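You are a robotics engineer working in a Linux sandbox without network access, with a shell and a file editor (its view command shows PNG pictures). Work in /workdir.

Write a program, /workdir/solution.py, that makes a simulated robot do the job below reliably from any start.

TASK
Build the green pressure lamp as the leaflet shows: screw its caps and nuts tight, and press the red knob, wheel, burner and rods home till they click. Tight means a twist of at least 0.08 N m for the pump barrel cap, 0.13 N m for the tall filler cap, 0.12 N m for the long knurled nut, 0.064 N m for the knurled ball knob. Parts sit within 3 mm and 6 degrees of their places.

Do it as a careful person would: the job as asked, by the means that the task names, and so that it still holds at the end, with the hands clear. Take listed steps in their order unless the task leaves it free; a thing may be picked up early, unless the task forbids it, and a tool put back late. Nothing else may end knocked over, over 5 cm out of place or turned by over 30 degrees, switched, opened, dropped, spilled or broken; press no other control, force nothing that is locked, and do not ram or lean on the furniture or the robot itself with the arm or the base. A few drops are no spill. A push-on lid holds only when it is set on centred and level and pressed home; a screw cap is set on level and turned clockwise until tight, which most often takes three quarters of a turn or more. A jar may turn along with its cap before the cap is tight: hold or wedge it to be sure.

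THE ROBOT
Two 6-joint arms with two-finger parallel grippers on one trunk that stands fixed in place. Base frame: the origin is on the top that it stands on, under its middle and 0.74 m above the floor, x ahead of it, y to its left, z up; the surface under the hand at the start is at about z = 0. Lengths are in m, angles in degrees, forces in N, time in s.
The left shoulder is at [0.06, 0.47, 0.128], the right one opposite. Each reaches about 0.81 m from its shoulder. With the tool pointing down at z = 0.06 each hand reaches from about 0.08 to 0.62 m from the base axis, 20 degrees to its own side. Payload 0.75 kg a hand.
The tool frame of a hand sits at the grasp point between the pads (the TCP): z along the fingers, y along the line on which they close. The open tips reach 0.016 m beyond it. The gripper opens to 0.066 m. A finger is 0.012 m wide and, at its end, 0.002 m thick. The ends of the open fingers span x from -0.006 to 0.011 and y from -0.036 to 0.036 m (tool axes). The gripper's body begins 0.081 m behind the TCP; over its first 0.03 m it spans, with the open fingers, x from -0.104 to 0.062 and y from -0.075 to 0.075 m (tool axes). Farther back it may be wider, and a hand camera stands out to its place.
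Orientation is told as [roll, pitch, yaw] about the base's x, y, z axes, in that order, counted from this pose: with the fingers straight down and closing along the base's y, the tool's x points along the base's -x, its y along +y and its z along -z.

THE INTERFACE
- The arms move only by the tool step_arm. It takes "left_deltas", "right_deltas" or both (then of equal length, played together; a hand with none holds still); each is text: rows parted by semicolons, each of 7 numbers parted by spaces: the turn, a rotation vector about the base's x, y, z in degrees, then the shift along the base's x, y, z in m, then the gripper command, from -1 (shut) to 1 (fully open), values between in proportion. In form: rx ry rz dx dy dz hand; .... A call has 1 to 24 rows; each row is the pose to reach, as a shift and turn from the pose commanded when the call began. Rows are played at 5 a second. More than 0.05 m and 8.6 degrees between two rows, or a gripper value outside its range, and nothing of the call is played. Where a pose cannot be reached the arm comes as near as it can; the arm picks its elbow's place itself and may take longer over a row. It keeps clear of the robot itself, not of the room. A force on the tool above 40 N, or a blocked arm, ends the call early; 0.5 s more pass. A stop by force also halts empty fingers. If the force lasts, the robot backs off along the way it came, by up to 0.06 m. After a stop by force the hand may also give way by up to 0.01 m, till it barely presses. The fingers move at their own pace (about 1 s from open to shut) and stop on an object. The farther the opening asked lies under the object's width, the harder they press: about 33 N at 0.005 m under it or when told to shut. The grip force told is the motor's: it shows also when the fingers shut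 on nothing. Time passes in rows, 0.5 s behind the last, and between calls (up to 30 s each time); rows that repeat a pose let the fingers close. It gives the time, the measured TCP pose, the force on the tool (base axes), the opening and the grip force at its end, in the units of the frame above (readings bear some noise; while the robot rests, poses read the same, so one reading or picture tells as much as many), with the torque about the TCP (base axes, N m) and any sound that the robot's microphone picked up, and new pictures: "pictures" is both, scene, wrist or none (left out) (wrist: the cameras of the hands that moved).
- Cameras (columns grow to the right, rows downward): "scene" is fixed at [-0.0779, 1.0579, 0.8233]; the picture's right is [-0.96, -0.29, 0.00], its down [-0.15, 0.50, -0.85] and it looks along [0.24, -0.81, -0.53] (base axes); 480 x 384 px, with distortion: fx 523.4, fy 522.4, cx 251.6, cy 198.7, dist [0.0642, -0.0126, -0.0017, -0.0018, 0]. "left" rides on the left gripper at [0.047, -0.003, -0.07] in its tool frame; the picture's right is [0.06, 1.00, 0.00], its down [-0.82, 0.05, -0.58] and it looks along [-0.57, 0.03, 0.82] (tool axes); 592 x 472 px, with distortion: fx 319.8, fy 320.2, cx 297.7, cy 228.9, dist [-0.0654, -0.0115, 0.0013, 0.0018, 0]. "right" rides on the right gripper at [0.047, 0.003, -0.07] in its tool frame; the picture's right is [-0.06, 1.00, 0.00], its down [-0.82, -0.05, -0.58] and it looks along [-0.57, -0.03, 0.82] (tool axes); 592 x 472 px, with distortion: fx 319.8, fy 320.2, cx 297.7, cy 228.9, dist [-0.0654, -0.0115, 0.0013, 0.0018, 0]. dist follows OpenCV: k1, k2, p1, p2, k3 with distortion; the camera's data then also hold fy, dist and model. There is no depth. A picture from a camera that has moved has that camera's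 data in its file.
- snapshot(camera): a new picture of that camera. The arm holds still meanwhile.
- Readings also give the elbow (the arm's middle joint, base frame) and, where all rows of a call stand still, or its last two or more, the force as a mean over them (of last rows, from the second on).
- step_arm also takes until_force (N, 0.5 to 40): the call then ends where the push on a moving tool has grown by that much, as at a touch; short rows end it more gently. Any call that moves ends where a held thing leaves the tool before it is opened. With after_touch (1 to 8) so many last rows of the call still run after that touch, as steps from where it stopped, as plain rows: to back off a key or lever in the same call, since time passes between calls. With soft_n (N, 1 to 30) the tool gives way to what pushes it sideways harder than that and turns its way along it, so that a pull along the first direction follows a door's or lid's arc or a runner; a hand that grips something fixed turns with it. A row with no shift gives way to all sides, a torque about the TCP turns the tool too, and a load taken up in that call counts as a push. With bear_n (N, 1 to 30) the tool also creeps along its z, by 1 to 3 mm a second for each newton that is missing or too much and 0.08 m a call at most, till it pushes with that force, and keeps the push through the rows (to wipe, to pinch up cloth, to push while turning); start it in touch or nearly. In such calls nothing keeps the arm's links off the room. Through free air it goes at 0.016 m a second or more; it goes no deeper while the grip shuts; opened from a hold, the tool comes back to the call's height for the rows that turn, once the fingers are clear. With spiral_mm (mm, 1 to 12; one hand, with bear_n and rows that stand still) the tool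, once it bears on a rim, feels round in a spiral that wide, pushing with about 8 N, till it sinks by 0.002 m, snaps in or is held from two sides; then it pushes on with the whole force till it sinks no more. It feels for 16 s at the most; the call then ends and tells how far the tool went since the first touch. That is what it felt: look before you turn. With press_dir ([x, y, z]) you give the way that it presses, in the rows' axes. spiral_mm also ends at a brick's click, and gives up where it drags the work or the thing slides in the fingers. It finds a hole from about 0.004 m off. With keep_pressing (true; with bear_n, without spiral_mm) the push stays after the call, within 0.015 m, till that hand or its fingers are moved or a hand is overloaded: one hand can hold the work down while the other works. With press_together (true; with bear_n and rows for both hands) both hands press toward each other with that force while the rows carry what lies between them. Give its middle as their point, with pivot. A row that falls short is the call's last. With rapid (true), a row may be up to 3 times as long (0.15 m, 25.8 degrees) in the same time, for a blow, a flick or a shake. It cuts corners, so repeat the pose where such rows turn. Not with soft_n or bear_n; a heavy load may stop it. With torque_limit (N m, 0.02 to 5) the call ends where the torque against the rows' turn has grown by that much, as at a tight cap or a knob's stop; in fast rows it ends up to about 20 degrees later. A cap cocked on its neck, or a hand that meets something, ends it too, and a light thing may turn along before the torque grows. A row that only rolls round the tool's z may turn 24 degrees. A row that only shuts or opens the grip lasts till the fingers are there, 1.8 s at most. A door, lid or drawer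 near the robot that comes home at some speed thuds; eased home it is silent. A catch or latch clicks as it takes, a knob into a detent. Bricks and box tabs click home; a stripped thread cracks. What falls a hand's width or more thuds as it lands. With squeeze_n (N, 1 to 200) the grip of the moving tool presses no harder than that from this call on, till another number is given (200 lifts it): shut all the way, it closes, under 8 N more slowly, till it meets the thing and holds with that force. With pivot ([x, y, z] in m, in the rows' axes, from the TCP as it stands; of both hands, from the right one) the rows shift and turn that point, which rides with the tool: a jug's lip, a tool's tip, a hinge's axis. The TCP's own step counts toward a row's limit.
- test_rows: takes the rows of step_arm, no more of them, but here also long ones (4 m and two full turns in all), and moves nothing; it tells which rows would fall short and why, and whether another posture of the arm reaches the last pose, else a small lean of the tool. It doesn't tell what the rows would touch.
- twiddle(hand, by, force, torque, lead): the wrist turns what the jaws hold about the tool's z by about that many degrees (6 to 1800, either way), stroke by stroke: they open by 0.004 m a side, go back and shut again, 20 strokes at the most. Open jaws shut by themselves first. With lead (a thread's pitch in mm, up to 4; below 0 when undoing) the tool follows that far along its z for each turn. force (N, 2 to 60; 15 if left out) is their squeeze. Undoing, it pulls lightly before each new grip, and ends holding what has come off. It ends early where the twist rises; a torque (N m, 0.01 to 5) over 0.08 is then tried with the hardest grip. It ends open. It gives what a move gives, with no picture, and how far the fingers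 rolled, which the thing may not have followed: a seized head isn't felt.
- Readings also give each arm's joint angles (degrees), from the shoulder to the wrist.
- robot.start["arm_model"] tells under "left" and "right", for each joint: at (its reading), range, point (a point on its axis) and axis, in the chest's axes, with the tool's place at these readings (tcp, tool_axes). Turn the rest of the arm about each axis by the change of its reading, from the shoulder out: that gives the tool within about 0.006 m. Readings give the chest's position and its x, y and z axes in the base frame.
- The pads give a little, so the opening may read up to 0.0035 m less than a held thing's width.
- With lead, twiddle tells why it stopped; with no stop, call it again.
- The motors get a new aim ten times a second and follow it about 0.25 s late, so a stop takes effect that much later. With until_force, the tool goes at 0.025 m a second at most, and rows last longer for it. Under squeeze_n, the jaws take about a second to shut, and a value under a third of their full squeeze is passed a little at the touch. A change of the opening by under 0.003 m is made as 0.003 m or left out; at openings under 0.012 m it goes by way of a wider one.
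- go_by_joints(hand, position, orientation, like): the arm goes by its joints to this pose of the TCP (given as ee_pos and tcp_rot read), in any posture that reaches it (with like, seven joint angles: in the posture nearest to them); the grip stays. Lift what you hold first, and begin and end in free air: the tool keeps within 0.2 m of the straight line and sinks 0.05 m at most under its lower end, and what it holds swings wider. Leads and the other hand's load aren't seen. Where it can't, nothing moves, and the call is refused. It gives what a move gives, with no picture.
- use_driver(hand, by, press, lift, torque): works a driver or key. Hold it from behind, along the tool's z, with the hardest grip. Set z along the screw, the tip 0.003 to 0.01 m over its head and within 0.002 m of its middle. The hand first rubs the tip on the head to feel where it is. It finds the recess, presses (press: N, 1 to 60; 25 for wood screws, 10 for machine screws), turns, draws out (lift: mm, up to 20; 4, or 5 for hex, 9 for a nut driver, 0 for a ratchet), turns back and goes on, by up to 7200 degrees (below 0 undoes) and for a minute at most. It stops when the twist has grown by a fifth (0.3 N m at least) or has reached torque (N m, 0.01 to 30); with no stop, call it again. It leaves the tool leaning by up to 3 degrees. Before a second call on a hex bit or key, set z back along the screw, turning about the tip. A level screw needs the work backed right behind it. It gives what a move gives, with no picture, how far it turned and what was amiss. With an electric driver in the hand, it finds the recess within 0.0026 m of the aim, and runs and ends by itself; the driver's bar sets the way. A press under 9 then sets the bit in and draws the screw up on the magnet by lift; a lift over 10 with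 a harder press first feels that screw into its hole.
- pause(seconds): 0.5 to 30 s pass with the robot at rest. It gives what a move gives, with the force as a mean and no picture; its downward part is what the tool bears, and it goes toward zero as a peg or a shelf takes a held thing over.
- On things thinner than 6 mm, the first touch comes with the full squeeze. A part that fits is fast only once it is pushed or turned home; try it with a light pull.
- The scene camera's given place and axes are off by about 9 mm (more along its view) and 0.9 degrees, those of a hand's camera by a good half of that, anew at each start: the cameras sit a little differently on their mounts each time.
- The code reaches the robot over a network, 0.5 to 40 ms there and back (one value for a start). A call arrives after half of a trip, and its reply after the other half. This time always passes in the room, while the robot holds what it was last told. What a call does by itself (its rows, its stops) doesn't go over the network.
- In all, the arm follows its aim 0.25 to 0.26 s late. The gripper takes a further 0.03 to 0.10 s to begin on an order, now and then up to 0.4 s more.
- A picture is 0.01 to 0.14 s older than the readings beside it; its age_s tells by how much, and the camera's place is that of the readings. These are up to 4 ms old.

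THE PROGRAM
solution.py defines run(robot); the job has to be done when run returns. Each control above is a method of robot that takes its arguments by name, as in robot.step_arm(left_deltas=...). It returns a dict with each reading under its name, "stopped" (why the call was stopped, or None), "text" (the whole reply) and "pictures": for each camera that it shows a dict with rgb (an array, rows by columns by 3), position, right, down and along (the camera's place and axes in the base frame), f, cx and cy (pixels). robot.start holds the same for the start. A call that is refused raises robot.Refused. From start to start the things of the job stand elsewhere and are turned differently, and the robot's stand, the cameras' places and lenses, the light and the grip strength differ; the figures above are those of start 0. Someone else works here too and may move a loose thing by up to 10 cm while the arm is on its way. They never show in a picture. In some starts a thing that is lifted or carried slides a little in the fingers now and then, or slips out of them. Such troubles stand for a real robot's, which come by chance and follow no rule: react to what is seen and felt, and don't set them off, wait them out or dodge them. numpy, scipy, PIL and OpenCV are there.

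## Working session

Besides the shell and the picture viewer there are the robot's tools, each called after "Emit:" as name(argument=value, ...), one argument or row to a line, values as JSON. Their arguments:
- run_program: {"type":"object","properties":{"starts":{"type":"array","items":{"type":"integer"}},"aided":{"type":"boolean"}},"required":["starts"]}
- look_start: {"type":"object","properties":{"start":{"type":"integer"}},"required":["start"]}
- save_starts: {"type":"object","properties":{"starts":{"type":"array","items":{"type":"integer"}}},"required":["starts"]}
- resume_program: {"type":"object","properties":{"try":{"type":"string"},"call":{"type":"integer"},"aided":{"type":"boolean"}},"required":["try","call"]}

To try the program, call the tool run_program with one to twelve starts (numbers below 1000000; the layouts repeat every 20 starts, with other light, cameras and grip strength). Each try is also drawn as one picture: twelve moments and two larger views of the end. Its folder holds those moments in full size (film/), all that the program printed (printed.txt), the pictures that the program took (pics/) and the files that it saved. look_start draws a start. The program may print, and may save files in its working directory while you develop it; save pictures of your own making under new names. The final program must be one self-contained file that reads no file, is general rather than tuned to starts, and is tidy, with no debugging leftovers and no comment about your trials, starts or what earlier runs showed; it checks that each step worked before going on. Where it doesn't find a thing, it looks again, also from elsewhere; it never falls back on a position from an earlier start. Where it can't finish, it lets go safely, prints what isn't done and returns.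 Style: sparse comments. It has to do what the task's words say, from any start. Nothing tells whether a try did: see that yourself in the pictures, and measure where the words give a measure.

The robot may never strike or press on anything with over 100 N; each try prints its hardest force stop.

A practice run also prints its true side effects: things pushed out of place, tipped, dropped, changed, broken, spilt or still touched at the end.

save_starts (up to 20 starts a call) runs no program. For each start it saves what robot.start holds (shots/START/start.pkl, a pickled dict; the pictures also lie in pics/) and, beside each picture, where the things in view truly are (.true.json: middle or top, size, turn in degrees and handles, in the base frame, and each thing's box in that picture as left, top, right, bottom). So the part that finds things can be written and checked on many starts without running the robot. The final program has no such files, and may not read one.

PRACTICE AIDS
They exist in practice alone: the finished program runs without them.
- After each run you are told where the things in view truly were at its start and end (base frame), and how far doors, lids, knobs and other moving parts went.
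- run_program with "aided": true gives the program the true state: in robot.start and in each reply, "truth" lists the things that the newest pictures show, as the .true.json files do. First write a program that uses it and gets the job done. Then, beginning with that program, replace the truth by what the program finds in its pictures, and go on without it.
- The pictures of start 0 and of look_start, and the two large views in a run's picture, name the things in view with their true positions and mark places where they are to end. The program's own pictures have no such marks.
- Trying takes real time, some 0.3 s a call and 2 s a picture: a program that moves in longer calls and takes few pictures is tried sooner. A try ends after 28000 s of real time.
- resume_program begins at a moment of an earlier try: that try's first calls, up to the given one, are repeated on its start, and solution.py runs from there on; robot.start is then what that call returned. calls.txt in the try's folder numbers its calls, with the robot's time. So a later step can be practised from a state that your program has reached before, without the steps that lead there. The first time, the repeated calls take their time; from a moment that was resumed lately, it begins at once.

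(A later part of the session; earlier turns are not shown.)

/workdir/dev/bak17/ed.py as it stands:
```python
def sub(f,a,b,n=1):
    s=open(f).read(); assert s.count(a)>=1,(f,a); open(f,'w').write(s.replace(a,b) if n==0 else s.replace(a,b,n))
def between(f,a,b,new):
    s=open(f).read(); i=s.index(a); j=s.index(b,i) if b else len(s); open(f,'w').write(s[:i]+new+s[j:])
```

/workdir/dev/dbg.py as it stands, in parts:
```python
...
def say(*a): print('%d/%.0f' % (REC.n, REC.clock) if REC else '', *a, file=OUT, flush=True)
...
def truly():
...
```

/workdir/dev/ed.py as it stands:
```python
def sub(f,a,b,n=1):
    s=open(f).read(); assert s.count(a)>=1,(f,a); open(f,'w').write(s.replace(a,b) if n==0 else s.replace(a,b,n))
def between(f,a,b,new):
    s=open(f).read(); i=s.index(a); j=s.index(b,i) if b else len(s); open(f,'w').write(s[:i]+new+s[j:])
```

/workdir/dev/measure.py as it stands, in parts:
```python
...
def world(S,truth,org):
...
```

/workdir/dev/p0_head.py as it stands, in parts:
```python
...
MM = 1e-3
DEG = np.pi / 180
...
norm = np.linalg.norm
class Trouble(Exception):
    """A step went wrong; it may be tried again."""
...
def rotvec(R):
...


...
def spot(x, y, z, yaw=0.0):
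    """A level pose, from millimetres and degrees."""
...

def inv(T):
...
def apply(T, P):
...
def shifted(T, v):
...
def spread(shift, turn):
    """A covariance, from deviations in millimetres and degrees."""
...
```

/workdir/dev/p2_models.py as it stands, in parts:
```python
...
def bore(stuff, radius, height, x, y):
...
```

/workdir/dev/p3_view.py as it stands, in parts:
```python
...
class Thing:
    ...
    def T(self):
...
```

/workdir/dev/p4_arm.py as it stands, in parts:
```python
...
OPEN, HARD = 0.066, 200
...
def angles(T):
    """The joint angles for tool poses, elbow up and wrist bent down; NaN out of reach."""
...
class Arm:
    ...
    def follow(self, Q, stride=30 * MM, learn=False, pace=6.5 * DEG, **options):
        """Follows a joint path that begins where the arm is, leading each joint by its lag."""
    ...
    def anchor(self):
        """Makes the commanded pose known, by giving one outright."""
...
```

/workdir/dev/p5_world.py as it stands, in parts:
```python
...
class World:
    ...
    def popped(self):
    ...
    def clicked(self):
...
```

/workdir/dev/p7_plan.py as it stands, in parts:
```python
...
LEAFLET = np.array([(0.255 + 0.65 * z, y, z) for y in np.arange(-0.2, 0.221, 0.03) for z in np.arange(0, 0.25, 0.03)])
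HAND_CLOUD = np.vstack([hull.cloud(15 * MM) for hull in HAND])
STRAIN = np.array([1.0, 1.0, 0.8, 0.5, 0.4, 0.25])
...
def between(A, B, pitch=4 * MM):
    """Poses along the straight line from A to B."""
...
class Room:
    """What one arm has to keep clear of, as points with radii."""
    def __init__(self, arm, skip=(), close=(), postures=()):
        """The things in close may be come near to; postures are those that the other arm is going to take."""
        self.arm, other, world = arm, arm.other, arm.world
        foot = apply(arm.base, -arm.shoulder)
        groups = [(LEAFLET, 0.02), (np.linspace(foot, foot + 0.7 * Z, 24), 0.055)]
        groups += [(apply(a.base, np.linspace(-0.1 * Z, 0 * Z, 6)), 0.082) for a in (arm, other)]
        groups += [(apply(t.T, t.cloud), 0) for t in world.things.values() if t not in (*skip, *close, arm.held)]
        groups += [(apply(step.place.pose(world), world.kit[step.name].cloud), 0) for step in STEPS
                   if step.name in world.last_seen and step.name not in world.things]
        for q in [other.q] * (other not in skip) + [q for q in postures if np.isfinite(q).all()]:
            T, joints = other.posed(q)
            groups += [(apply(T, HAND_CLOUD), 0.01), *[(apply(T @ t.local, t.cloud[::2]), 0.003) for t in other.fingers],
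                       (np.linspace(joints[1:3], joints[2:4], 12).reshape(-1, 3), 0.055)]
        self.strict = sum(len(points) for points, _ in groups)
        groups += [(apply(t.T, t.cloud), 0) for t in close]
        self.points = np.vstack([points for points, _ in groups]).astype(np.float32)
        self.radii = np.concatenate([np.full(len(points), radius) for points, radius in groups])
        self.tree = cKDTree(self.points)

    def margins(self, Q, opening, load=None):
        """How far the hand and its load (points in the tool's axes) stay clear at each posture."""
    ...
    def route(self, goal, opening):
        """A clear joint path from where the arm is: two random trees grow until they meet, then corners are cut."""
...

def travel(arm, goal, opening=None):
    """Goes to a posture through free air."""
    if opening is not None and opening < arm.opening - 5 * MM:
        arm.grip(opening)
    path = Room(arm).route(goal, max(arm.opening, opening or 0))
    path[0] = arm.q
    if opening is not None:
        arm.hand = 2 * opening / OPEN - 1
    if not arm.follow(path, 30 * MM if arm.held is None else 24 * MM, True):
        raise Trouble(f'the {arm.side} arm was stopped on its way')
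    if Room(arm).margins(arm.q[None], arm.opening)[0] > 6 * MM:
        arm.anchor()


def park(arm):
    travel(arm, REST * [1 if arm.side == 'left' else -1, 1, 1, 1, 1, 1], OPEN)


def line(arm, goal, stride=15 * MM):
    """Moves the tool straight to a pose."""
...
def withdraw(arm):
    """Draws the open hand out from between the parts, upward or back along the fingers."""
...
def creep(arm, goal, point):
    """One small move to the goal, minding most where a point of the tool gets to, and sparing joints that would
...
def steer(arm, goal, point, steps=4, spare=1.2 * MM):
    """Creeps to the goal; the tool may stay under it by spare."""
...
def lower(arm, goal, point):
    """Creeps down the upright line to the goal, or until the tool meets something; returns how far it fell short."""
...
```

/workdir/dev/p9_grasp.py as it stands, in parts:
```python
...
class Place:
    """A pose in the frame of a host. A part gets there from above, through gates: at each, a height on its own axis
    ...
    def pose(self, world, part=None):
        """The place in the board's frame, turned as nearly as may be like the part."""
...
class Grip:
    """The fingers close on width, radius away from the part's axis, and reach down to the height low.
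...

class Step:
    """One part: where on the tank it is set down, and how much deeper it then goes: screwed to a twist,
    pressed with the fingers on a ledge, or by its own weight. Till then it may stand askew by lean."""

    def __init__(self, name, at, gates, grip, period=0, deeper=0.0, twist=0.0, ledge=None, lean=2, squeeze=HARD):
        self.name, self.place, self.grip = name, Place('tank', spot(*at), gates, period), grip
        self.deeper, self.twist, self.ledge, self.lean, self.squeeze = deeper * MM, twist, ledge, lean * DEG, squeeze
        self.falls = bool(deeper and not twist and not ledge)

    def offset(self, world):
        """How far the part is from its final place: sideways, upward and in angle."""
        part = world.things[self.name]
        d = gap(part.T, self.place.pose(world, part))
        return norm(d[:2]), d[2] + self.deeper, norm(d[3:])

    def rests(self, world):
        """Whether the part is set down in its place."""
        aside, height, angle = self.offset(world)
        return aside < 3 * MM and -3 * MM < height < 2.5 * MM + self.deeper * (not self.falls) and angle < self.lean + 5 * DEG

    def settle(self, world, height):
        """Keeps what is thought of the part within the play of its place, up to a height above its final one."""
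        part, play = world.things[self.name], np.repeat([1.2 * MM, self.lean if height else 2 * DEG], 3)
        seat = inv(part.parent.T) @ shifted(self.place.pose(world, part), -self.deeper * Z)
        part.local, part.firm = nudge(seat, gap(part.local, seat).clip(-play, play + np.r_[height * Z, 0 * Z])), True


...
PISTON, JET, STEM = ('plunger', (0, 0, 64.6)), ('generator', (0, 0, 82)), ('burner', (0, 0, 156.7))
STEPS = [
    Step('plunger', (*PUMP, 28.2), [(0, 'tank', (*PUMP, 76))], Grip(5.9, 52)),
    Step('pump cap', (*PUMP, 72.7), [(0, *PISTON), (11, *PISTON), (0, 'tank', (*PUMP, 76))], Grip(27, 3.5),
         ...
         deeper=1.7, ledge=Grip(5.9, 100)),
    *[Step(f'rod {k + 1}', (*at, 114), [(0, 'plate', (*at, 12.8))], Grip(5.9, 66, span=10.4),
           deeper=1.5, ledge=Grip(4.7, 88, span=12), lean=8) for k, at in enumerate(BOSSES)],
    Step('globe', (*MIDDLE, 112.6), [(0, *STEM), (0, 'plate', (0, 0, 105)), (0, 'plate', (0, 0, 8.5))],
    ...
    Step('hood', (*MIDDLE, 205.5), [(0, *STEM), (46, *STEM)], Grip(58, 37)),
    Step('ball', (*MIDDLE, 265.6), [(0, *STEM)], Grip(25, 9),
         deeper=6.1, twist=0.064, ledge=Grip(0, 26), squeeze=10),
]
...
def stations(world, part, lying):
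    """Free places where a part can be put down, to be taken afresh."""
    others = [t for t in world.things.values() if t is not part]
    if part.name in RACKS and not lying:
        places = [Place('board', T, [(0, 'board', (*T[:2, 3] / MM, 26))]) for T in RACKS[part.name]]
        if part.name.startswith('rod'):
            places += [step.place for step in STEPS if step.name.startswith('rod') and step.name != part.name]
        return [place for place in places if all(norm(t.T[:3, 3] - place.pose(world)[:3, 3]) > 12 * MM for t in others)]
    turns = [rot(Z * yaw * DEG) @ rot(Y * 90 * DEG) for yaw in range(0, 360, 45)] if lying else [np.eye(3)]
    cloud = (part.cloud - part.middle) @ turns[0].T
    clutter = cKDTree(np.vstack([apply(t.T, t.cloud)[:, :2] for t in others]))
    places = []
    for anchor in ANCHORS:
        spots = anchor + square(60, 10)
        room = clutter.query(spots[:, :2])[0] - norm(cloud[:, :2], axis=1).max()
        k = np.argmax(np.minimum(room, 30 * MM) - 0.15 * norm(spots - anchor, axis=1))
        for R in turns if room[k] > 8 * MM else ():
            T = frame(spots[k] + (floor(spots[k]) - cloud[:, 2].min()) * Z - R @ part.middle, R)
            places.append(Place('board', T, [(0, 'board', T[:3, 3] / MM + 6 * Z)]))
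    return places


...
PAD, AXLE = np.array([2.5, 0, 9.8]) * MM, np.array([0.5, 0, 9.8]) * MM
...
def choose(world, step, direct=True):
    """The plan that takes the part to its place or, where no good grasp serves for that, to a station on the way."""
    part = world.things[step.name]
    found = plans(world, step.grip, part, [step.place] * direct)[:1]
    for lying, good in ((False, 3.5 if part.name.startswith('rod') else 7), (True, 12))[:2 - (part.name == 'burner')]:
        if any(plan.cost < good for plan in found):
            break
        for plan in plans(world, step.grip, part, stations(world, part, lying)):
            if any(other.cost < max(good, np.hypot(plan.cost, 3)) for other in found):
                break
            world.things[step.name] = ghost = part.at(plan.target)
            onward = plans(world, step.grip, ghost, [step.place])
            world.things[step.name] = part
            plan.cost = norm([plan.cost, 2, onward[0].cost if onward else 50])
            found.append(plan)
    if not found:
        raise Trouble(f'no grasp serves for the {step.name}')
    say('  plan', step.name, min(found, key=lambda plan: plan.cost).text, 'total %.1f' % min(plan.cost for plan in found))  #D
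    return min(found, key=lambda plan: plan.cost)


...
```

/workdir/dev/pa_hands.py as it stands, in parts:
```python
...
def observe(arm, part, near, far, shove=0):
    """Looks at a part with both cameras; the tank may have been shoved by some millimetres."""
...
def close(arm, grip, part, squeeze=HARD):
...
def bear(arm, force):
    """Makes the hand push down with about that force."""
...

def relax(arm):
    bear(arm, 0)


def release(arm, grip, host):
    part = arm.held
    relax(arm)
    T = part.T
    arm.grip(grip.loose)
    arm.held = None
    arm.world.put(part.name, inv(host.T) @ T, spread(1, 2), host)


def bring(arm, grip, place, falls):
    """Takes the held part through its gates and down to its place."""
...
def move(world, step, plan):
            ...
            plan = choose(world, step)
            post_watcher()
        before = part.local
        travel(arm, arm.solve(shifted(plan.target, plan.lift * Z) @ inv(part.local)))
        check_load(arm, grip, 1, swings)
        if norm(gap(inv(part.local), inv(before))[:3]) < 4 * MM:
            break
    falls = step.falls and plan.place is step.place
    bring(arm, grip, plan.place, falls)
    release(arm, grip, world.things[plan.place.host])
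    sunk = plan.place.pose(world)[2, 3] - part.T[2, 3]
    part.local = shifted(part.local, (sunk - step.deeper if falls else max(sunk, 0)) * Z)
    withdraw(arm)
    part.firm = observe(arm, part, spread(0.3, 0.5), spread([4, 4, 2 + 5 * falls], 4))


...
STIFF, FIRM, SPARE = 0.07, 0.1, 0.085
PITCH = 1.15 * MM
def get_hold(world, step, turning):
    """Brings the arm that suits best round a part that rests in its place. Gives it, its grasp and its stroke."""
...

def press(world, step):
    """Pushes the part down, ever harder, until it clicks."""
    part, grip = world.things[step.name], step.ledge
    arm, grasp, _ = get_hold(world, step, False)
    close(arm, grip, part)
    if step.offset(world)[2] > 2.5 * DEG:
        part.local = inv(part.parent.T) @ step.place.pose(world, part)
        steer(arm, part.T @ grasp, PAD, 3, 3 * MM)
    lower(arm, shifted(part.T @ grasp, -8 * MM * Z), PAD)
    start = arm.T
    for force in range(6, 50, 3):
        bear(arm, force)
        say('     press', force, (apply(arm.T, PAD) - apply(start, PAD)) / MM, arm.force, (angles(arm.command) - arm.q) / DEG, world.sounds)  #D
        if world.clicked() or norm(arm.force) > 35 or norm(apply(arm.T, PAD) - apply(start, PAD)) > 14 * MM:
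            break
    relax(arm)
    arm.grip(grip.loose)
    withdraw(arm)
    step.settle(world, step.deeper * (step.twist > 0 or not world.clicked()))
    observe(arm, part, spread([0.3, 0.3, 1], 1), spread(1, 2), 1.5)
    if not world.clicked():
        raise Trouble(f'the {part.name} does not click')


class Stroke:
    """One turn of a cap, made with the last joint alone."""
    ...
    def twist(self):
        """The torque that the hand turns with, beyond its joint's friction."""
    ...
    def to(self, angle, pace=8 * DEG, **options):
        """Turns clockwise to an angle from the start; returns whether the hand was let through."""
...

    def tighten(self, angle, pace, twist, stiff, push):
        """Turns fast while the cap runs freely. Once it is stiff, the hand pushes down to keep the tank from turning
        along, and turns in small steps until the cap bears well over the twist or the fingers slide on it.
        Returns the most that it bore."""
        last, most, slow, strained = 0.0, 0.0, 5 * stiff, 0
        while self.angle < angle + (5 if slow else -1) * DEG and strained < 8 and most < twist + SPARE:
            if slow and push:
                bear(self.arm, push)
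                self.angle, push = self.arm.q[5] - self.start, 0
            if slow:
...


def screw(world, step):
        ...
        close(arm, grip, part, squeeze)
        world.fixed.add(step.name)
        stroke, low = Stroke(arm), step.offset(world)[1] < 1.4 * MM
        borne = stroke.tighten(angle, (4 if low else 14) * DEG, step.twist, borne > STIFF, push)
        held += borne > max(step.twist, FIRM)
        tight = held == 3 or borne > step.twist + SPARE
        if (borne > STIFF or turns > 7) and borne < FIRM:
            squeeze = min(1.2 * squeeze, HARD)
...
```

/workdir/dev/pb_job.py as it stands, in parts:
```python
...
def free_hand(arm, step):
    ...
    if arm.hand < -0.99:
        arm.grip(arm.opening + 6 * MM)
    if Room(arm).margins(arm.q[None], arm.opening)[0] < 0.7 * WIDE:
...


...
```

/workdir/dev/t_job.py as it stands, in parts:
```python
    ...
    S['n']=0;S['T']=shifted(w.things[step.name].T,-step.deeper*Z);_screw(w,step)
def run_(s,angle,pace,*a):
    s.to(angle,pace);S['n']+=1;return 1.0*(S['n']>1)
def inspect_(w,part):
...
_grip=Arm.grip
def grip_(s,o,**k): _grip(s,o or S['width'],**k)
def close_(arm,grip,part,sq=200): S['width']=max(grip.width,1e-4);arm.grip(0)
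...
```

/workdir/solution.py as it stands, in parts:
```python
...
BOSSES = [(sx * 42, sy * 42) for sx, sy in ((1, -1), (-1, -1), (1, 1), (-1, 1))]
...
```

```bash
cd /workdir/runs; for s in 65 67 70 71 73 83; do echo "== $s"; grep -E "plan rod|heard" 017_start$s/out.txt | cut -c1-135 | awk '/plan rod 1/{f=1} f'; done | head -90
```

```text
== 65
1258/1194   plan rod 1 left to tank (42.0 42.0 114.0|0.0 0.0 0.0) cost 1.9 = 0.7 + 1.2 lean 30 turn 240>300 [-57.  19.  74.  -3.  59.  
1317/1247   plan rod 1 right to tank (42.0 -42.0 114.0|0.0 0.0 0.0) cost 3.1 = 2.0 + 1.2 lean -40 turn 240>285 [ 39.   9.  91.  39.  64
1379/1301   plan rod 1 right to tank (42.0 -42.0 114.0|0.0 0.0 0.0) cost 1.4 = 0.7 + 0.7 lean 20 turn 45>75 [ 51.  12.  80.   7.  71. -
1460/1366    >> step_arm None heard: snap
1465/1370   plan rod 2 left to tank (-42.0 42.0 114.0|0.0 0.0 0.0) cost 1.5 = 0.4 + 1.0 lean 20 turn 225>285 [-64.  16.  76.  -3.  71. 
1524/1426   plan rod 2 right to tank (-42.0 -42.0 114.0|0.0 0.0 0.0) cost 3.3 = 2.5 + 0.8 lean -20 turn 150>300 [ 54.  10.  83.  18.  7
1573/1480    >> step_arm None heard: snap
1577/1482   plan rod 3 left to tank (42.0 42.0 114.0|0.0 0.0 0.0) cost 1.9 = 0.7 + 1.2 lean 30 turn 225>285 [-54.  21.  71. -12.  64.  
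1654/1550    >> step_arm None heard: snap
1659/1553   plan rod 4 left to tank (-42.0 42.0 114.0|0.0 0.0 0.0) cost 1.5 = 0.5 + 1.0 lean 20 turn 225>285 [-64.  15.  76.  -3.  71. 
1738/1617    >> step_arm None heard: snap
== 67
1215/1181   plan rod 1 left to tank (-42.0 42.0 114.0|0.0 0.0 0.0) cost 2.2 = 0.7 + 1.5 lean -30 turn 45>75 [ -63.   23.   68.  -14.   
1276/1241   plan rod 1 right to tank (42.0 -42.0 114.0|0.0 0.0 0.0) cost 1.9 = 1.3 + 0.6 lean 20 turn 0>75 [ 46.   6.  88.  11.  69. -3
1352/1314    >> step_arm None heard: snap
1357/1317   plan rod 2 left to tank (-42.0 42.0 114.0|0.0 0.0 0.0) cost 2.2 = 0.7 + 1.5 lean 30 turn 225>270 [-66.  21.  71.  -6.  63. 
1415/1379   plan rod 2 right to tank (-42.0 -42.0 114.0|0.0 0.0 0.0) cost 1.9 = 1.3 + 0.6 lean 10 turn 60>105 [ 55.   4.  89.   9.  81.
1489/1444    >> step_arm None heard: snap
1494/1447   plan rod 3 left to tank (42.0 42.0 114.0|0.0 0.0 0.0) cost 2.5 = 0.7 + 1.7 lean 30 turn 225>285 [-61.  28.  60.  -1.  65.  
1572/1522    >> step_arm None heard: snap
1577/1525   plan rod 4 left to tank (-42.0 42.0 114.0|0.0 0.0 0.0) cost 2.2 = 0.7 + 1.5 lean -30 turn 45>75 [ -63.   23.   68.  -14.   
1664/1604    >> step_arm None heard: snap
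== 70
1254/1197   plan rod 1 left to tank (-42.0 42.0 114.0|0.0 0.0 0.0) cost 1.5 = 0.4 + 1.0 lean 20 turn 270>270 [-62.  16.  75.  -7.  73. 
1313/1249   plan rod 1 right to tank (42.0 -42.0 114.0|0.0 0.0 0.0) cost 2.7 = 1.9 + 0.8 lean 20 turn 30>75 [ 49.  15.  75.  12.  71. -
1388/1313    >> step_arm None heard: snap
1393/1316   plan rod 2 left to tank (-42.0 42.0 114.0|0.0 0.0 0.0) cost 1.4 = 0.4 + 1.0 lean 20 turn 225>270 [-62.  16.  75.  -7.  73. 
1452/1371   plan rod 2 right to tank (-42.0 -42.0 114.0|0.0 0.0 0.0) cost 2.6 = 1.9 + 0.7 lean -20 turn 165>285 [ 54.   8.  85.  19.  7
1528/1445    >> step_arm None heard: snap
1533/1448   plan rod 3 left to tank (42.0 42.0 114.0|0.0 0.0 0.0) cost 1.7 = 0.5 + 1.2 lean 20 turn 225>285 [-55.  23.  64.  -4.  76.  
1605/1514    >> step_arm None heard: snap
1610/1518   plan rod 4 left to tank (-42.0 42.0 114.0|0.0 0.0 0.0) cost 1.5 = 0.5 + 1.0 lean 20 turn 225>255 [-60.  18.  72. -12.  77. 
1684/1584    >> step_arm None heard: snap
== 71
1257/1231   plan rod 1 left to tank (42.0 42.0 114.0|0.0 0.0 0.0) cost 1.8 = 0.7 + 1.1 lean 30 turn 240>300 [-55.  18.  75.  -9.  56.  
1321/1292   plan rod 1 right to tank (42.0 -42.0 114.0|0.0 0.0 0.0) cost 2.9 = 1.7 + 1.2 lean -40 turn 240>285 [ 41.   7.  94.  39.  57
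1432/1408    >> step_arm None heard: snap
1437/1411   plan rod 2 left to tank (-42.0 -42.0 114.0|0.0 0.0 0.0) cost 3.3 = 0.7 + 2.7 lean 30 turn 225>315 [-73.  22.  69.  10.  59.
1523/1501    >> step_arm None heard: snap
1528/1504   plan rod 3 left to tank (42.0 42.0 114.0|0.0 0.0 0.0) cost 1.9 = 0.8 + 1.1 lean 30 turn 225>300 [-55.  18.  75.  -9.  57.  
1638/1610    >> step_arm None heard: snap
1643/1613   plan rod 4 left to tank (-42.0 42.0 114.0|0.0 0.0 0.0) cost 1.5 = 0.5 + 0.9 lean 20 turn 225>285 [-62.  14.  78.  -8.  68. 
1718/1677    >> step_arm None heard: snap
2464/2358    >> step_arm None heard: pop
== 73
1238/1291   plan rod 1 left to tank (-42.0 42.0 114.0|0.0 0.0 0.0) cost 1.5 = 0.4 + 1.1 lean 20 turn 270>285 [-59.  21.  68.  -1.  73. 
1289/1337   plan rod 1 right to tank (42.0 -42.0 114.0|0.0 0.0 0.0) cost 2.9 = 1.9 + 1.0 lean 30 turn 15>60 [ 49.  15.  79.   4.  56. -
1371/1408    >> step_arm None heard: snap
1376/1411   plan rod 2 left to tank (-42.0 42.0 114.0|0.0 0.0 0.0) cost 1.5 = 0.4 + 1.1 lean 20 turn 225>285 [-59.  21.  68.  -2.  73. 
1434/1469   plan rod 2 right to tank (-42.0 -42.0 114.0|0.0 0.0 0.0) cost 2.9 = 1.9 + 0.9 lean -30 turn 150>285 [ 48.  11.  84.  22.  6
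1512/1553    >> step_arm None heard: snap
1517/1555   plan rod 3 left to tank (42.0 42.0 114.0|0.0 0.0 0.0) cost 2.0 = 0.7 + 1.3 lean 30 turn 240>300 [-53.  23.  67.  -1.  61.  
1599/1630    >> step_arm None heard: snap
1604/1633   plan rod 4 left to tank (-42.0 42.0 114.0|0.0 0.0 0.0) cost 1.6 = 0.4 + 1.1 lean 20 turn 225>285 [-59.  21.  68.  -2.  74. 
1680/1702    >> step_arm None heard: snap
== 83
1234/1220   plan rod 1 left to tank (-42.0 42.0 114.0|0.0 0.0 0.0) cost 1.4 = 0.5 + 0.9 lean 20 turn 225>285 [-61.  13.  79. -11.  68. 
1296/1277   plan rod 1 right to tank (42.0 -42.0 114.0|0.0 0.0 0.0) cost 3.0 = 2.1 + 0.9 lean 30 turn 330>75 [ 49.   7.  89.  15.  56. 
1397/1373    >> step_arm None heard: snap
1402/1377   plan rod 2 left to tank (-42.0 -42.0 114.0|0.0 0.0 0.0) cost 3.1 = 0.7 + 2.4 lean 30 turn 225>315 [-72.  23.  67.   9.  62.
1479/1456    >> step_arm None heard: snap
1484/1459   plan rod 3 left to tank (42.0 42.0 114.0|0.0 0.0 0.0) cost 1.7 = 0.5 + 1.3 lean 20 turn 225>300 [-54.  23.  63.  -8.  73.  
1557/1527    >> step_arm None heard: snap
1562/1530   plan rod 4 left to tank (-42.0 42.0 114.0|0.0 0.0 0.0) cost 1.4 = 0.5 + 0.9 lean -20 turn 0>75 [ -56.   17.   74.  -20.   7
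1639/1600    >> step_arm None heard: snap
```

```bash
cd /workdir/dev; cat > /tmp/e1.py <<'EOF'
from ed import *
# shoulders
sub('p7_plan.py', """        groups += [(apply(a.base, np.linspace(-0.1 * Z, 0 * Z, 6)), 0.082) for a in (arm, other)]
""", """        groups += [(apply(a.base, np.linspace((x, y, -0.1), (x, y, 0), 6)), radius)
                   for a in (arm, other) for x, y, radius in HOUSING]
""")
sub('p7_plan.py', """HAND_CLOUD =""", """HOUSING = [(0, 0, 0.082), *itertools.product((-0.055, 0.055), (-0.055, 0.055), (0.04,))]
HAND_CLOUD =""")
between('p7_plan.py', 'def travel(', 'def park(', '''def travel(arm, goal, opening=None):
    """Goes to a posture through free air. Fingers that are to open wider wait with it if they have no room yet."""
    if opening is not None and opening < arm.opening - 5 * MM:
        arm.grip(opening)
    room, widest = Room(arm), max(arm.opening, opening or 0)
    cramped = widest > arm.opening + 2 * MM and room.margins(arm.q[None], widest)[0] < 8 * MM
    path = room.route(goal, arm.opening if cramped else widest)
    path[0] = arm.q
    if opening is not None and not cramped:
        arm.hand = 2 * opening / OPEN - 1
    if not arm.follow(path, 30 * MM if arm.held is None else 24 * MM, True):
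        raise Trouble(f'the {arm.side} arm was stopped on its way')
    if cramped:
        arm.grip(opening)
    if room.margins(arm.q[None], arm.opening)[0] > 6 * MM:
        arm.anchor()


''')
# steps
between('p9_grasp.py', 'class Step:', '    def offset(', '''class Step:
    """One part: where on the tank it is set down, and how much deeper it then goes: screwed to a twist,
    pressed with the fingers on a ledge, or by its own weight. Till then it may stand askew by lean.
    A part with both twist and ledge is screwed to a push fit, which may come loose."""

    def __init__(self, name, at, gates, grip, period=0, deeper=0.0, twist=0.0, ledge=None, lean=2):
        self.name, self.place, self.grip = name, Place('tank', spot(*at), gates, period), grip
        self.deeper, self.twist, self.ledge, self.lean = deeper * MM, twist, ledge, lean * DEG
        self.falls = bool(deeper and not twist and not ledge)

''')
sub('p9_grasp.py', """STEPS = [
""", """SHAFT = Grip(5.9, 66, span=10.4)
STEPS = [
""")
sub('p9_grasp.py', """[(0, 'plate', (*at, 12.8))], Grip(5.9, 66, span=10.4),
           deeper=1.5, ledge=Grip(4.7, 88, span=12), lean=8) for k, at in enumerate(BOSSES)],""",
"""[(0, 'plate', (*at, 12.8))], SHAFT, deeper=1.5, ledge=SHAFT, lean=8)
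      for k, at in enumerate(BOSSES)],""")
sub('p9_grasp.py', """Grip(25, 9),
         deeper=6.1, twist=0.064, ledge=Grip(0, 26), squeeze=10),""", """Grip(25, 9), deeper=6.1, twist=0.064, ledge=Grip(25, 9)),""")
sub('p9_grasp.py', """        if part.name.startswith('rod'):
            places += [step.place for step in STEPS if step.name.startswith('rod') and step.name != part.name]
""", """        if part.name.startswith('rod'):
            places += [step.place for step in STEPS if step.grip is SHAFT and step.name != part.name]
""")
sub('p9_grasp.py', "3.5 if part.name.startswith('rod') else 7", "3.5 if step.grip is SHAFT else 7")
# push
sub('pa_hands.py', '''def release(arm, grip, host):''', '''def push(arm, most):
    """Pushes down, ever harder, until there is a click."""
    start = apply(arm.T, PAD)
    for force in range(6, most + 1, 3):
        if arm.world.clicked() or norm(arm.force) > 35 or norm(apply(arm.T, PAD) - start) > 14 * MM:
            break
        bear(arm, force)
        say('     press', force, (apply(arm.T, PAD) - start) / MM, arm.force, (angles(arm.command) - arm.q) / DEG, arm.world.sounds)  #D


def release(arm, grip, host):''')
sub('pa_hands.py', '''    bring(arm, grip, plan.place, falls)
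''', '''    bring(arm, grip, plan.place, falls)
    if step.ledge is grip and plan.place is step.place and step.rests(world):
        push(arm, 21)
''')
between('pa_hands.py', 'def press(', '    relax(arm)\n    arm.grip(grip.loose)\n    withdraw', '''def press(world, step):
    """Presses a part home."""
    part, grip = world.things[step.name], step.ledge
    arm, grasp, _ = get_hold(world, step, False)
    close(arm, grip, part)
    if step.offset(world)[2] > 2.5 * DEG and not step.twist:
        part.local = inv(part.parent.T) @ step.place.pose(world, part)
        steer(arm, part.T @ grasp, PAD, 3, 3 * MM)
    lower(arm, shifted(part.T @ grasp, -8 * MM * Z), PAD)
    push(arm, 48)
''')
between('pa_hands.py', '    def tighten(', None, '''    def tighten(self, angle, pace, twist, stiff, weight=0):
        """Turns fast while the cap runs freely. Once it is stiff, the hand bears down to keep the tank from turning
        along, and turns in small steps until the cap takes well over the twist or the fingers slide on it.
        Returns the most that it took."""
        last, most, slow, strained = 0.0, 0.0, 5 * stiff, 0
        while self.angle < angle + (5 if slow else -1) * DEG and strained < 8 and most < twist + SPARE:
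            if slow and weight:
                bear(self.arm, weight)
                self.angle, weight = self.arm.q[5] - self.start, 0
            if slow:
                self.to(self.angle + 1.5 * DEG)
            elif not self.to(min(self.angle + 16 * pace, angle), pace, torque_limit=0.11):
                slow = 6
            last, most = self.twist(), max(most, (last + self.twist()) / 2)
            slow = max(slow - 1, 4 * (last > STIFF))
            strained += most > max(twist, FIRM)
        return most


def turn_firmly(arm, step, angle, low, stiff):
    """One stroke with the hardest grip. Gives the stroke and the twist that the part bore."""
    relax(arm)
    close(arm, step.grip, arm.world.things[step.name])
    stroke = Stroke(arm)
    borne = stroke.tighten(angle, (4 if low else 14) * DEG, step.twist, stiff, 65 * step.twist)
    relax(arm)
    return stroke, borne


def turn_gently(arm, step, angle, low):
    """One stroke with a light grip, for a leaning hand pries at the part toward the stroke's end.
    The twist is tried at the stroke's start alone, once the part is low."""
    close(arm, step.grip, arm.world.things[step.name], 12 if low else 6)
    stroke = Stroke(arm)
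    borne = stroke.tighten(3.5 * DEG, DEG, step.twist, True) if low else 0.0
    if borne < STIFF:
        stroke.to(angle, 5 * DEG, torque_limit=0.08, squeeze_n=6)
    return stroke, borne


def poise(arm, goal):
    """Brings the hand back to the goal if it has strayed, and else leaves it at rest."""
    for allowed in np.linspace(1.3, 3, 8) * MM:
        if norm((apply(arm.T, AXLE) - apply(goal, AXLE)) * [1, 1, 0.8]) < allowed or not creep(arm, goal, AXLE):
            break
    say('     poised', (apply(arm.T, AXLE) - apply(goal, AXLE)) / MM)  #D


def screw(world, step):
    """Turns the part clockwise, stroke by stroke, until it is down and bears its twist."""
    part, tank = world.things[step.name], world.things['tank']
    arm, grasp, angle = get_hold(world, step, True)
    borne, held = 0.0, 0
    for turns in np.arange(0, 10, angle / (2 * np.pi)):
        low = step.offset(world)[1] < 1.4 * MM
        if step.ledge:
            poise(arm, shifted(part.T @ grasp, 1 * MM * Z))
            stroke, borne = turn_gently(arm, step, angle, low or turns > 6.5)
        else:
            stroke, borne = turn_firmly(arm, step, angle, low, borne > STIFF)
        world.fixed.add(step.name)
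        held = (held + (borne > max(step.twist, FIRM))) * (borne > STIFF)
        tight = held == 3 or borne > step.twist + SPARE
        arm.grip(step.grip.loose)
        part.local = shifted(part.local, -PITCH * stroke.angle / (2 * np.pi) * Z * (step.offset(world)[1] > 0))
        observe(arm, part, spread([0.2, 0.2, 0.6], [0.3, 0.3, 0]), spread([1, 1, 2], [1, 1, 0]), 1 + (borne > STIFF))
        step.settle(world, step.deeper)
        say('   stroke', tight, 'borne %.2f' % borne, pose(part.local), 'tank', pose(tank.T), truly())  #D
        if tight or world.popped():
            break
        stroke.to(0, 22 * DEG)
        if not step.ledge:
            # The tank creeps along with the cap; gripping a little to one side draws it back.
            back = np.cross(part.T[:3, 3] - tank.T[:3, 3], Z) * np.clip(rotvec(tank.T[:3, :3])[2] / 4, -DEG, DEG)
            steer(arm, shifted(part.T @ grasp, back - 1 * MM * Z), AXLE, 3)
    withdraw(arm)
    observe(arm, part, spread(0.5, 0.5), spread([1, 1, 2], 1), 1.5)
    if world.popped():
        raise Trouble(f'what the {part.name} is screwed to has come loose')
    if not tight or step.offset(world)[1] > 2 * MM:
        raise Trouble(f'the {part.name} is not tight')
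''')
sub('pb_job.py', "arm.grip(arm.opening + 6 * MM)", "arm.grip(max(arm.opening + 6 * MM, grip.loose))")
sub('pb_job.py', '''        world.fixed.add(step.name)
    if step.name not in''', '''        world.fixed.add(step.name)
        # A rod that has clicked home on its way, in another rod's socket, changes places with that one.
        foot = world.things[step.name].T[:3, 3]
        owner = min((s for s in STEPS if s.grip is step.grip), key=lambda s: norm(s.place.pose(world)[:3, 3] - foot))
        owner.place, step.place = step.place, owner.place
    if step.name not in''')
EOF
PYTHONPATH=$PYTHONPATH:. python /tmp/e1.py; sed -n '/^def press/,/^class Stroke/p' pa_hands.py; cat t_plan.py | head -60; cat build.py
```

```text
def press(world, step):
    """Presses a part home."""
    part, grip = world.things[step.name], step.ledge
    arm, grasp, _ = get_hold(world, step, False)
    close(arm, grip, part)
    if step.offset(world)[2] > 2.5 * DEG and not step.twist:
        part.local = inv(part.parent.T) @ step.place.pose(world, part)
        steer(arm, part.T @ grasp, PAD, 3, 3 * MM)
    lower(arm, shifted(part.T @ grasp, -8 * MM * Z), PAD)
    push(arm, 48)
    relax(arm)
    arm.grip(grip.loose)
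    withdraw(arm)
    step.settle(world, step.deeper * (step.twist > 0 or not world.clicked()))
    observe(arm, part, spread([0.3, 0.3, 1], 1), spread(1, 2), 1.5)
    if not world.clicked():
        raise Trouble(f'the {part.name} does not click')


class Stroke:
from off import *
class Sim:
    """ideal robot"""
    class Refused(Exception): pass
    def go_by_joints(s,**k): return s.now
    def __init__(s,start): s.start=start;s.now=dict(start);s.w=None;s.rows=0;s.calls=0
    def step_arm(s,**k):
        for a in s.w.arms:
            r=k.get(a.side+'_deltas')
            if r:
                R=np.array([[float(v) for v in x.split()] for x in r.split(';')]);s.rows+=len(R);s.calls+=1
                assert len(R)<=24 and np.isfinite(R).all()
                T=nudge(a.command,np.r_[R[-1,3:6],R[-1,:3]*DEG]);q=angles(T);q=q-a.lag(q)[0];T=shifted(chain(q)[0],a.shoulder)
                s.now[a.side+'_ee_pos']=T[:3,3];s.now[a.side+'_tcp_rot']=Rotation.from_matrix(T[:3,:3]@np.diag([-1.,1,-1])).as_euler('xyz',degrees=True)
                s.now[a.side+'_joint angles']=np.insert(q*a.signs/DEG,2,0);s.now[a.side+'_opening']=(R[-1,6]+1)/2*OPEN
        s.now['stopped']=None;s.now['text']='';return s.now
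def mkworld(st):
    rb=Sim(pickle.load(open(f'../shots/{st}/start.pkl','rb')));w=World(rb);rb.w=w
    org=origin(truth_of(st))
    for a in w.arms: a.errors[:2]=-org[:2];a.correct(a.errors,0);a.sure=True
    w.put('tank',spot(0,0,12),spread([.7,.7,.1],[.1,.1,1]))
    return rb,w
if __name__=='__main__':
  for st in(0,14,1,7):
    rb,w=mkworld(st)
    for arm,t,way,sl,far in[(w.left,(0,30,60),-60,55,.3),(w.right,(0,-40,60),60,55,.3),(w.right,(-30,-300,20),20,70,.28),(w.right,(-30,-300,20),-40,60,.28),(w.right,(110,-220,20),20,55,.32),(w.right,(-150,-150,10),70,65,.28),(w.left,(0,260,20),-30,65,.3)]:
        t0=time.time();aim(arm,np.array(t)*MM,way,sl,far)
        d=np.array(t)*MM-arm.camera()[:3,3]
        print(st,arm.side,arm.q/DEG,arm.T[:3,3]*1e3,'%.0f %.0f %.0f'%(np.arctan2(d[1],d[0])/DEG,np.arcsin(-d[2]/norm(d))/DEG,norm(d)*1e3),rb.rows,'%.2fs'%(time.time()-t0))
import re,json,glob,sys
D='/workdir/dev/'
def fill(s,P,nd=1): return re.sub(r'\$(\w+)',lambda m:('%g'%round(P[m[1]],nd)) if nd<4 else repr(float(P[m[1]])),s)
def source(upto='pz',dev=True):
    P=json.load(open(D+'params.json'))
    s=''.join(fill(open(f).read(),P) for f in sorted(glob.glob(D+'p[0-9a-z]_*.py')) if f[len(D):][:2]<=upto)
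    return s if dev else ''.join(l for l in s.splitlines(True) if not l.rstrip().endswith('#D'))
if __name__=='__main__':
    s=source(dev=len(sys.argv)>1)
    for f in sys.argv[1:]: s+='\n\n'+open(D+f).read()
    compile(s,'solution.py','exec');open('/workdir/solution.py','w').write(s);print(len(s.split('\n')),'lines')
```

```bash
cd /workdir/dev; cat > /tmp/e2.py <<'EOF'
from ed import *
sub('pa_hands.py', "def tighten(self, angle, pace, twist, stiff, weight=0):", "def tighten(self, angle, twist, stiff, pace=4 * DEG, weight=0):")
sub('pa_hands.py', "stroke.tighten(angle, (4 if low else 14) * DEG, step.twist, stiff, 65 * step.twist)", "stroke.tighten(angle, step.twist, stiff, (4 if low else 14) * DEG, 65 * step.twist)")
sub('pa_hands.py', "stroke.tighten(3.5 * DEG, DEG, step.twist, True)", "stroke.tighten(3.5 * DEG, step.twist, True)")
sub('t_job.py', """def run_(s,angle,pace,*a):
    s.to(angle,pace)""", """def run_(s,angle,*a):
    s.to(angle)""")
sub('t_job.py', "def grip_(s,o,**k)", "def push_(arm,most): pass\nG['push']=push_\ndef grip_(s,o,**k)")
EOF
PYTHONPATH=$PYTHONPATH:. python /tmp/e2.py; (OMP_NUM_THREADS=1 timeout 560 python t_job.py 17 18 19 0 1 2 > /tmp/j1.txt 2>&1 &  OMP_NUM_THREADS=1 timeout 560 python t_job.py 7 4 14 10 13 6 > /tmp/j2.txt 2>&1; wait); cat /tmp/j1.txt /tmp/j2.txt | cut -c1-260
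```

```text
burner: the right arm finds no clear way
START 17 84s nut[r1.5 r3.8] burner[r1.7 r2.4] rod 1[l1.4 r2.8]
nut: no grasp serves for the nut
nut: no grasp serves for the nut
nut: no grasp serves for the nut
nut: no grasp serves for the nut
nut: no grasp serves for the nut
nut: no grasp serves for the nut
nut: no grasp serves for the nut
nut: no grasp serves for the nut
nut: no grasp serves for the nut
nut: no grasp serves for the nut
nut
TROUBLE no grasp serves for the nut 
TROUBLE no grasp serves for the nut 
TROUBLE no grasp serves for the nut 
TROUBLE no grasp serves for the nut 
TROUBLE no grasp serves for the nut 
TROUBLE no grasp serves for the nut 
TROUBLE no grasp serves for the nut 
TROUBLE no grasp serves for the nut 
TROUBLE no grasp serves for the nut 
TROUBLE no grasp serves for the nut 
START 18 75s nut!!![] rod 1[l1.4 r2.8]
nut: no grasp serves for the nut
nut: no grasp serves for the nut
nut: no grasp serves for the nut
nut: no grasp serves for the nut
nut: no grasp serves for the nut
nut: no grasp serves for the nut
nut: no grasp serves for the nut
nut: no grasp serves for the nut
nut: no grasp serves for the nut
nut: no grasp serves for the nut
nut
TROUBLE no grasp serves for the nut 
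TROUBLE no grasp serves for the nut 
TROUBLE no grasp serves for the nut 
TROUBLE no grasp serves for the nut 
TROUBLE no grasp serves for the nut 
TROUBLE no grasp serves for the nut 
TROUBLE no grasp serves for the nut 
TROUBLE no grasp serves for the nut 
TROUBLE no grasp serves for the nut 
TROUBLE no grasp serves for the nut 
START 19 77s nut!!![] rod 1[l1.4 r2.8]
START 0 75s nut[r2.3 r3.8] rod 1[l1.4 r2.8]
burner: the right arm finds no clear way
START 1 78s nut[r1.3 r3.1] burner[r1.9 r2.8] rod 1[l1.5 r2.6] rod 2[l1.5 r2.6]
START 2 81s burner[r2.8 r2.0] rod 1[l1.5 r2.6] rod 2[l1.5 r2.6]
START 7 77s nut[r1.7 r4.6] rod 1[l2.0 r1.8] rod 2[l2.0 r1.8]
START 4 81s baffle[l6.4] nut[r1.8 r3.7] burner[r6.9] rod 1[l2.1 r1.8] rod 2[l2.1 r1.7] ring[l6.6]
START 14 75s baffle[l6.4] burner[r6.6] rod 1[l2.1 r1.8] rod 2[l2.1 r1.7] ring[l6.5]
START 10 80s rod 1[l1.4 r2.8]
START 13 75s burner[r6.3] rod 1[l1.5 r2.6] rod 2[l1.5 r2.6]
START 6 78s nut[r0.9 r3.7] rod 1[l1.5 r2.6] rod 2[l1.5 r2.6]
```

```bash
cd /workdir/runs; for r in 014 015 016 017; do for d in ${r}_start*; do awk -v d=$d '/STEP /{st=$3" "$4} /left the tool|slipped out/{if(st!=last){printf "%s %s @%s\n", d, st, $1; last=st; pend=st}} /RESULT/{if(pend!=""){print "      ->", $3,$4,$5,$6; pend=""}}' $d/out.txt; done; done | paste - - | cut -c1-110
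```

```text
014_start0 pump cap @257/276	      -> pump cap True 189s
015_start42 ring  @1593/1602	      -> ring True 116s (1.2
015_start43 globe  @1646/1711	015_start49 hood  @1731/1716
      -> hood True 120s (0.7	015_start54 ball  @2021/2122
      -> ball True 555s (0.2	016_start55 filler cap @594/608
      -> filler cap True 276s	016_start55 baffle  @815/833
016_start56 ball  @1759/1676	      -> ball True 920s (-0.2
016_start60 ball  @2290/2181	      -> ball True 704s (0.3
016_start62 baffle  @714/690	      -> baffle True 83s (0.4
016_start62 nut  @842/827	      -> nut True 335s (-26.5
016_start64 ball  @2150/2084	      -> ball True 718s (0.6
016_start69 nut  @886/890	      -> nut True 369s (-27.1
016_start69 ring  @1723/1717	      -> ring True 122s (-0.2
016_start69 ball  @2733/2713	      -> ball True 849s (0.8
017_start73 ball  @2927/2887	      -> ball True 988s (0.1
017_start74 baffle  @790/762	      -> baffle True 94s (-0.3
```

```bash
cd /workdir/runs; for d in 01[3-7]_start*; do s=${d#*start}; l=$((s%20)); if [ $l -ge 17 ] || [ $l -eq 8 ]; then echo "== $d"; awk '/STEP nut/{f=1} /STEP burner/{f=0} f' $d/out.txt | grep -E "plan|TROUBLE|RESULT|inspect nut" | cut -c1-190 | head -9; fi; done
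```

```text
== 013_start37
297/339   inspect nut [0.56 0.61] [0.92 0.26] (-142.2 -271.2 11.3|-102.4 42.9 98.5)
297/339   plan nut right to board (-69.4 -169.4 22.3|100.8 41.8 -100.8) cost 2.5 = 0.9 + 1.6 lean -90 turn 0>195 [ 68.   7. 123. -19.  55.  35.] total 8.6
338/383   plan nut right to tank (-27.0 0.0 120.0|0.0 0.0 0.0) cost 5.6 = 2.6 + 3.0 lean 70 turn 165>120 [  41.   21.  101.   76.   69. -115.] total 5.6
467/490 TROUBLE the nut does not go on
487/524   inspect nut [0.52 0.56] [0.04 1.16] (-24.9 1.0 170.0|164.4 -67.9 -1.7)
487/524   plan nut left to board (-59.4 170.6 22.3|100.8 41.8 -100.8) cost 3.1 = 1.8 + 1.2 lean -130 turn 240>180 [-42.  19. 115. -45.  60. -56.] total 8.5
577/611   inspect nut [0.24 0.23] [-0.6  1.1] (-85.6 153.7 21.8|19.0 90.5 72.2)
577/611 TROUBLE the nut is not where it was
579/612 RESULT nut False 286s lost []
== 013_start38
240/256   inspect nut [0.73 0.68] [ 2.04 -0.19] (-178.2 -290.6 9.5|-62.5 69.9 66.1)
240/256   plan nut right to tank (-27.0 0.0 120.0|0.0 0.0 0.0) cost 3.9 = 1.6 + 2.3 lean 60 turn 180>105 [  45.   13.  107.   70.   53. -110.] total 3.9
451/510 RESULT nut True 268s (-26.9 0.4 114.6|0.7 0.6 -79.4) []
== 013_start39
226/247   inspect nut [0.5  0.53] [0.41 0.96] (-171.8 -278.6 11.6|57.6 79.6 -54.3)
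226/247   plan nut right to tank (-27.0 0.0 120.0|0.0 0.0 0.0) cost 4.1 = 1.8 + 2.2 lean -60 turn 0>300 [41. 19. 97. 68. 69. 70.] total 4.1
228/254 TROUBLE the right arm was stopped on its way
236/262   inspect nut [0.67 0.61] [1.21 0.14] (-173.3 -281.1 9.9|83.8 -61.6 80.4)
236/262   plan nut right to tank (-27.0 0.0 120.0|0.0 0.0 0.0) cost 4.2 = 1.9 + 2.3 lean 60 turn 180>105 [  44.   12.  108.   75.   53. -107.] total 4.2
239/274 TROUBLE the right arm was stopped on its way
247/287   inspect nut [0.53 0.39] [ 1.2  -0.04] (-171.9 -279.4 10.7|83.7 -58.5 84.0)
247/287   plan nut right to tank (-27.0 0.0 120.0|0.0 0.0 0.0) cost 3.8 = 1.5 + 2.3 lean 60 turn 180>105 [  44.   12.  108.   75.   53. -107.] total 3.8
250/303 TROUBLE the right arm was stopped on its way
== 015_start48
== 016_start57
815/792   inspect nut [0.62 0.67] [111.  98.] [0.28 0.73] best 0.67 lead 0.44 (-164.1 -250.1 9.6|33.5 83.7 -34.3)
815/792   inspect nut [0.62 0.67] [111.  98.] [0.28 0.72] best 0.67 lead 0.44 (-164.1 -250.1 9.6|33.5 83.6 -34.3)
816/794   inspect nut [0.62 0.68] [111.  98.] [0.28 0.73] best 0.68 lead 0.45 (-164.1 -250.1 9.6|33.5 83.7 -34.3)
818/798   inspect nut [0.61 0.65] [175. 168.] [-0.03  0.73] best 0.65 lead 0.76 (-163.6 -250.3 10.1|33.2 83.4 -34.2)
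818/798   plan nut right to tank (-27.0 0.0 120.0|0.0 0.0 0.0) cost 3.2 = 1.5 + 1.7 lean -50 turn 0>300 [ 48.  13. 100.  54.  55.  89.] total 3.2
828/809 TROUBLE the right arm was stopped 
834/813   inspect nut [0.65 0.59] [104. 113.] [0.86 0.28] best 0.65 lead 0.58 (-163.8 -249.8 10.0|99.9 -40.7 102.4)
836/817   inspect nut [0.64 0.58] [172. 179.] [ 0.86 -0.19] best 0.64 lead 1.05 (-163.5 -250.0 10.1|99.9 -40.6 102.5)
836/817   plan nut right to tank (-27.0 0.0 120.0|0.0 0.0 0.0) cost 4.0 = 1.7 + 2.3 lean -50 turn 0>300 [ 48.  13. 100.  54.  55.  89.] total 4.0
== 016_start58
768/749   inspect nut [0.54 0.59] [110. 123.] [0.4  0.22] best 0.54 lead 0.18 (-178.2 -290.5 9.9|-62.7 70.2 65.7)
768/749   inspect nut [0.54 0.59] [110. 123.] [0.39 0.22] best 0.54 lead 0.18 (-178.2 -290.4 9.9|-62.6 70.1 65.8)
770/758   inspect nut [0.54 0.59] [110. 123.] [0.4  0.22] best 0.54 lead 0.18 (-178.2 -290.5 9.9|-62.7 70.2 65.7)
773/767   inspect nut [0.62 0.62] [171. 186.] [0.72 0.14] best 0.62 lead 0.57 (-178.2 -290.5 9.8|-62.6 70.2 65.7)
773/767   plan nut right to tank (-27.0 0.0 120.0|0.0 0.0 0.0) cost 3.8 = 1.6 + 2.2 lean 60 turn 180>120 [  45.   16.  101.   66.   61. -110.] total 3.8
1003/1008 RESULT nut True 267s (-26.5 0.4 115.4|-0.7 -1.9 -66.2) []
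== 016_start59
773/738   inspect nut [0.57 0.61] [113. 101.] [-0.04  0.92] best 0.61 lead 0.96 (-173.8 -278.9 9.8|52.4 77.8 -54.4)
775/742   inspect nut [0.43 0.54] [180. 173.] [-0.63  1.28] best 0.54 lead 1.91 (-171.3 -278.4 12.0|59.6 79.9 -56.9)
775/742   plan nut right to board (-69.4 -229.4 22.3|100.8 41.8 -100.8) cost 1.7 = 1.3 + 0.5 lean -100 turn 0>180 [ 48.   3. 128.   2.  60.   1.] total 5.1
817/778   plan nut right to tank (-27.0 0.0 120.0|0.0 0.0 0.0) cost 4.5 = 1.7 + 2.8 lean -70 turn 0>285 [ 43.  13. 114.  94.  54.  56.] total 4.5
1043/1002 RESULT nut True 269s (-26.7 0.0 115.6|-1.1 -1.1 -72.4) []
== 017_start68
855/843   inspect nut [0.11 0.12] [88. 81.] [-0.66  0.29] best 0.12 lead 0.95 (-112.4 -162.7 19.4|62.1 67.0 -68.3)
855/843   inspect nut [0.11 0.12] [88. 81.] [-0.66  0.29] best 0.12 lead 0.95 (-112.4 -162.7 19.4|62.2 67.1 -68.3)
859/853   inspect nut [0.06 0.06] [184. 187.] [-0.57  0.07] best 0.06 lead 0.65 (-112.6 -163.0 19.2|62.0 67.0 -68.2)
859/853 TROUBLE the nut is not where it was 
873/874   inspect nut [0.7  0.75] [81. 88.] [-0.18  1.01] best 0.75 lead 1.19 (-35.7 -210.5 23.3|-105.2 43.2 97.8)
876/879   inspect nut [0.6 0.7] [147. 151.] [-0.29  1.04] best 0.70 lead 1.33 (-35.7 -210.3 22.9|-104.5 42.3 99.0)
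876/879 TROUBLE no grasp serves for the nut 
881/883   inspect nut [0.75 0.69] [88. 81.] [ 0.93 -0.06] best 0.75 lead 0.99 (-36.2 -210.5 23.1|-37.1 -88.4 -34.9)
884/885   inspect nut [0.7  0.59] [150. 146.] [ 0.96 -0.15] best 0.70 lead 1.11 (-36.0 -210.4 22.8|-35.9 -87.3 -34.5)
== 017_start77
879/810   inspect nut [0.59 0.66] [115. 102.] [0.26 0.64] best 0.66 lead 0.38 (-163.9 -250.5 9.7|33.3 83.3 -34.0)
879/810   inspect nut [0.59 0.66] [115. 102.] [0.26 0.64] best 0.66 lead 0.38 (-163.9 -250.5 9.7|33.2 83.3 -34.0)
880/812   inspect nut [0.59 0.66] [115. 102.] [0.26 0.64] best 0.66 lead 0.38 (-163.9 -250.5 9.7|33.2 83.3 -34.0)
883/817   inspect nut [0.61 0.66] [177. 170.] [0.04 0.66] best 0.66 lead 0.63 (-163.7 -250.5 9.9|33.3 83.2 -34.0)
883/817   plan nut right to tank (-27.0 0.0 120.0|0.0 0.0 0.0) cost 3.2 = 1.5 + 1.7 lean -50 turn 0>315 [45. 19. 91. 52. 67. 84.] total 3.2
897/834 TROUBLE the right arm was stopped 
903/839   inspect nut [0.63 0.55] [105. 115.] [ 0.79 -0.18] best 0.63 lead 0.96 (-164.2 -249.7 9.5|99.9 -40.7 102.4)
906/845   inspect nut [0.62 0.57] [173. 180.] [ 0.8  -0.19] best 0.62 lead 0.99 (-163.4 -250.2 10.2|99.8 -40.5 102.7)
906/845   plan nut right to tank (-27.0 0.0 120.0|0.0 0.0 0.0) cost 3.9 = 1.9 + 2.0 lean -50 turn 0>315 [45. 19. 91. 52. 67. 84.] total 3.9
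```

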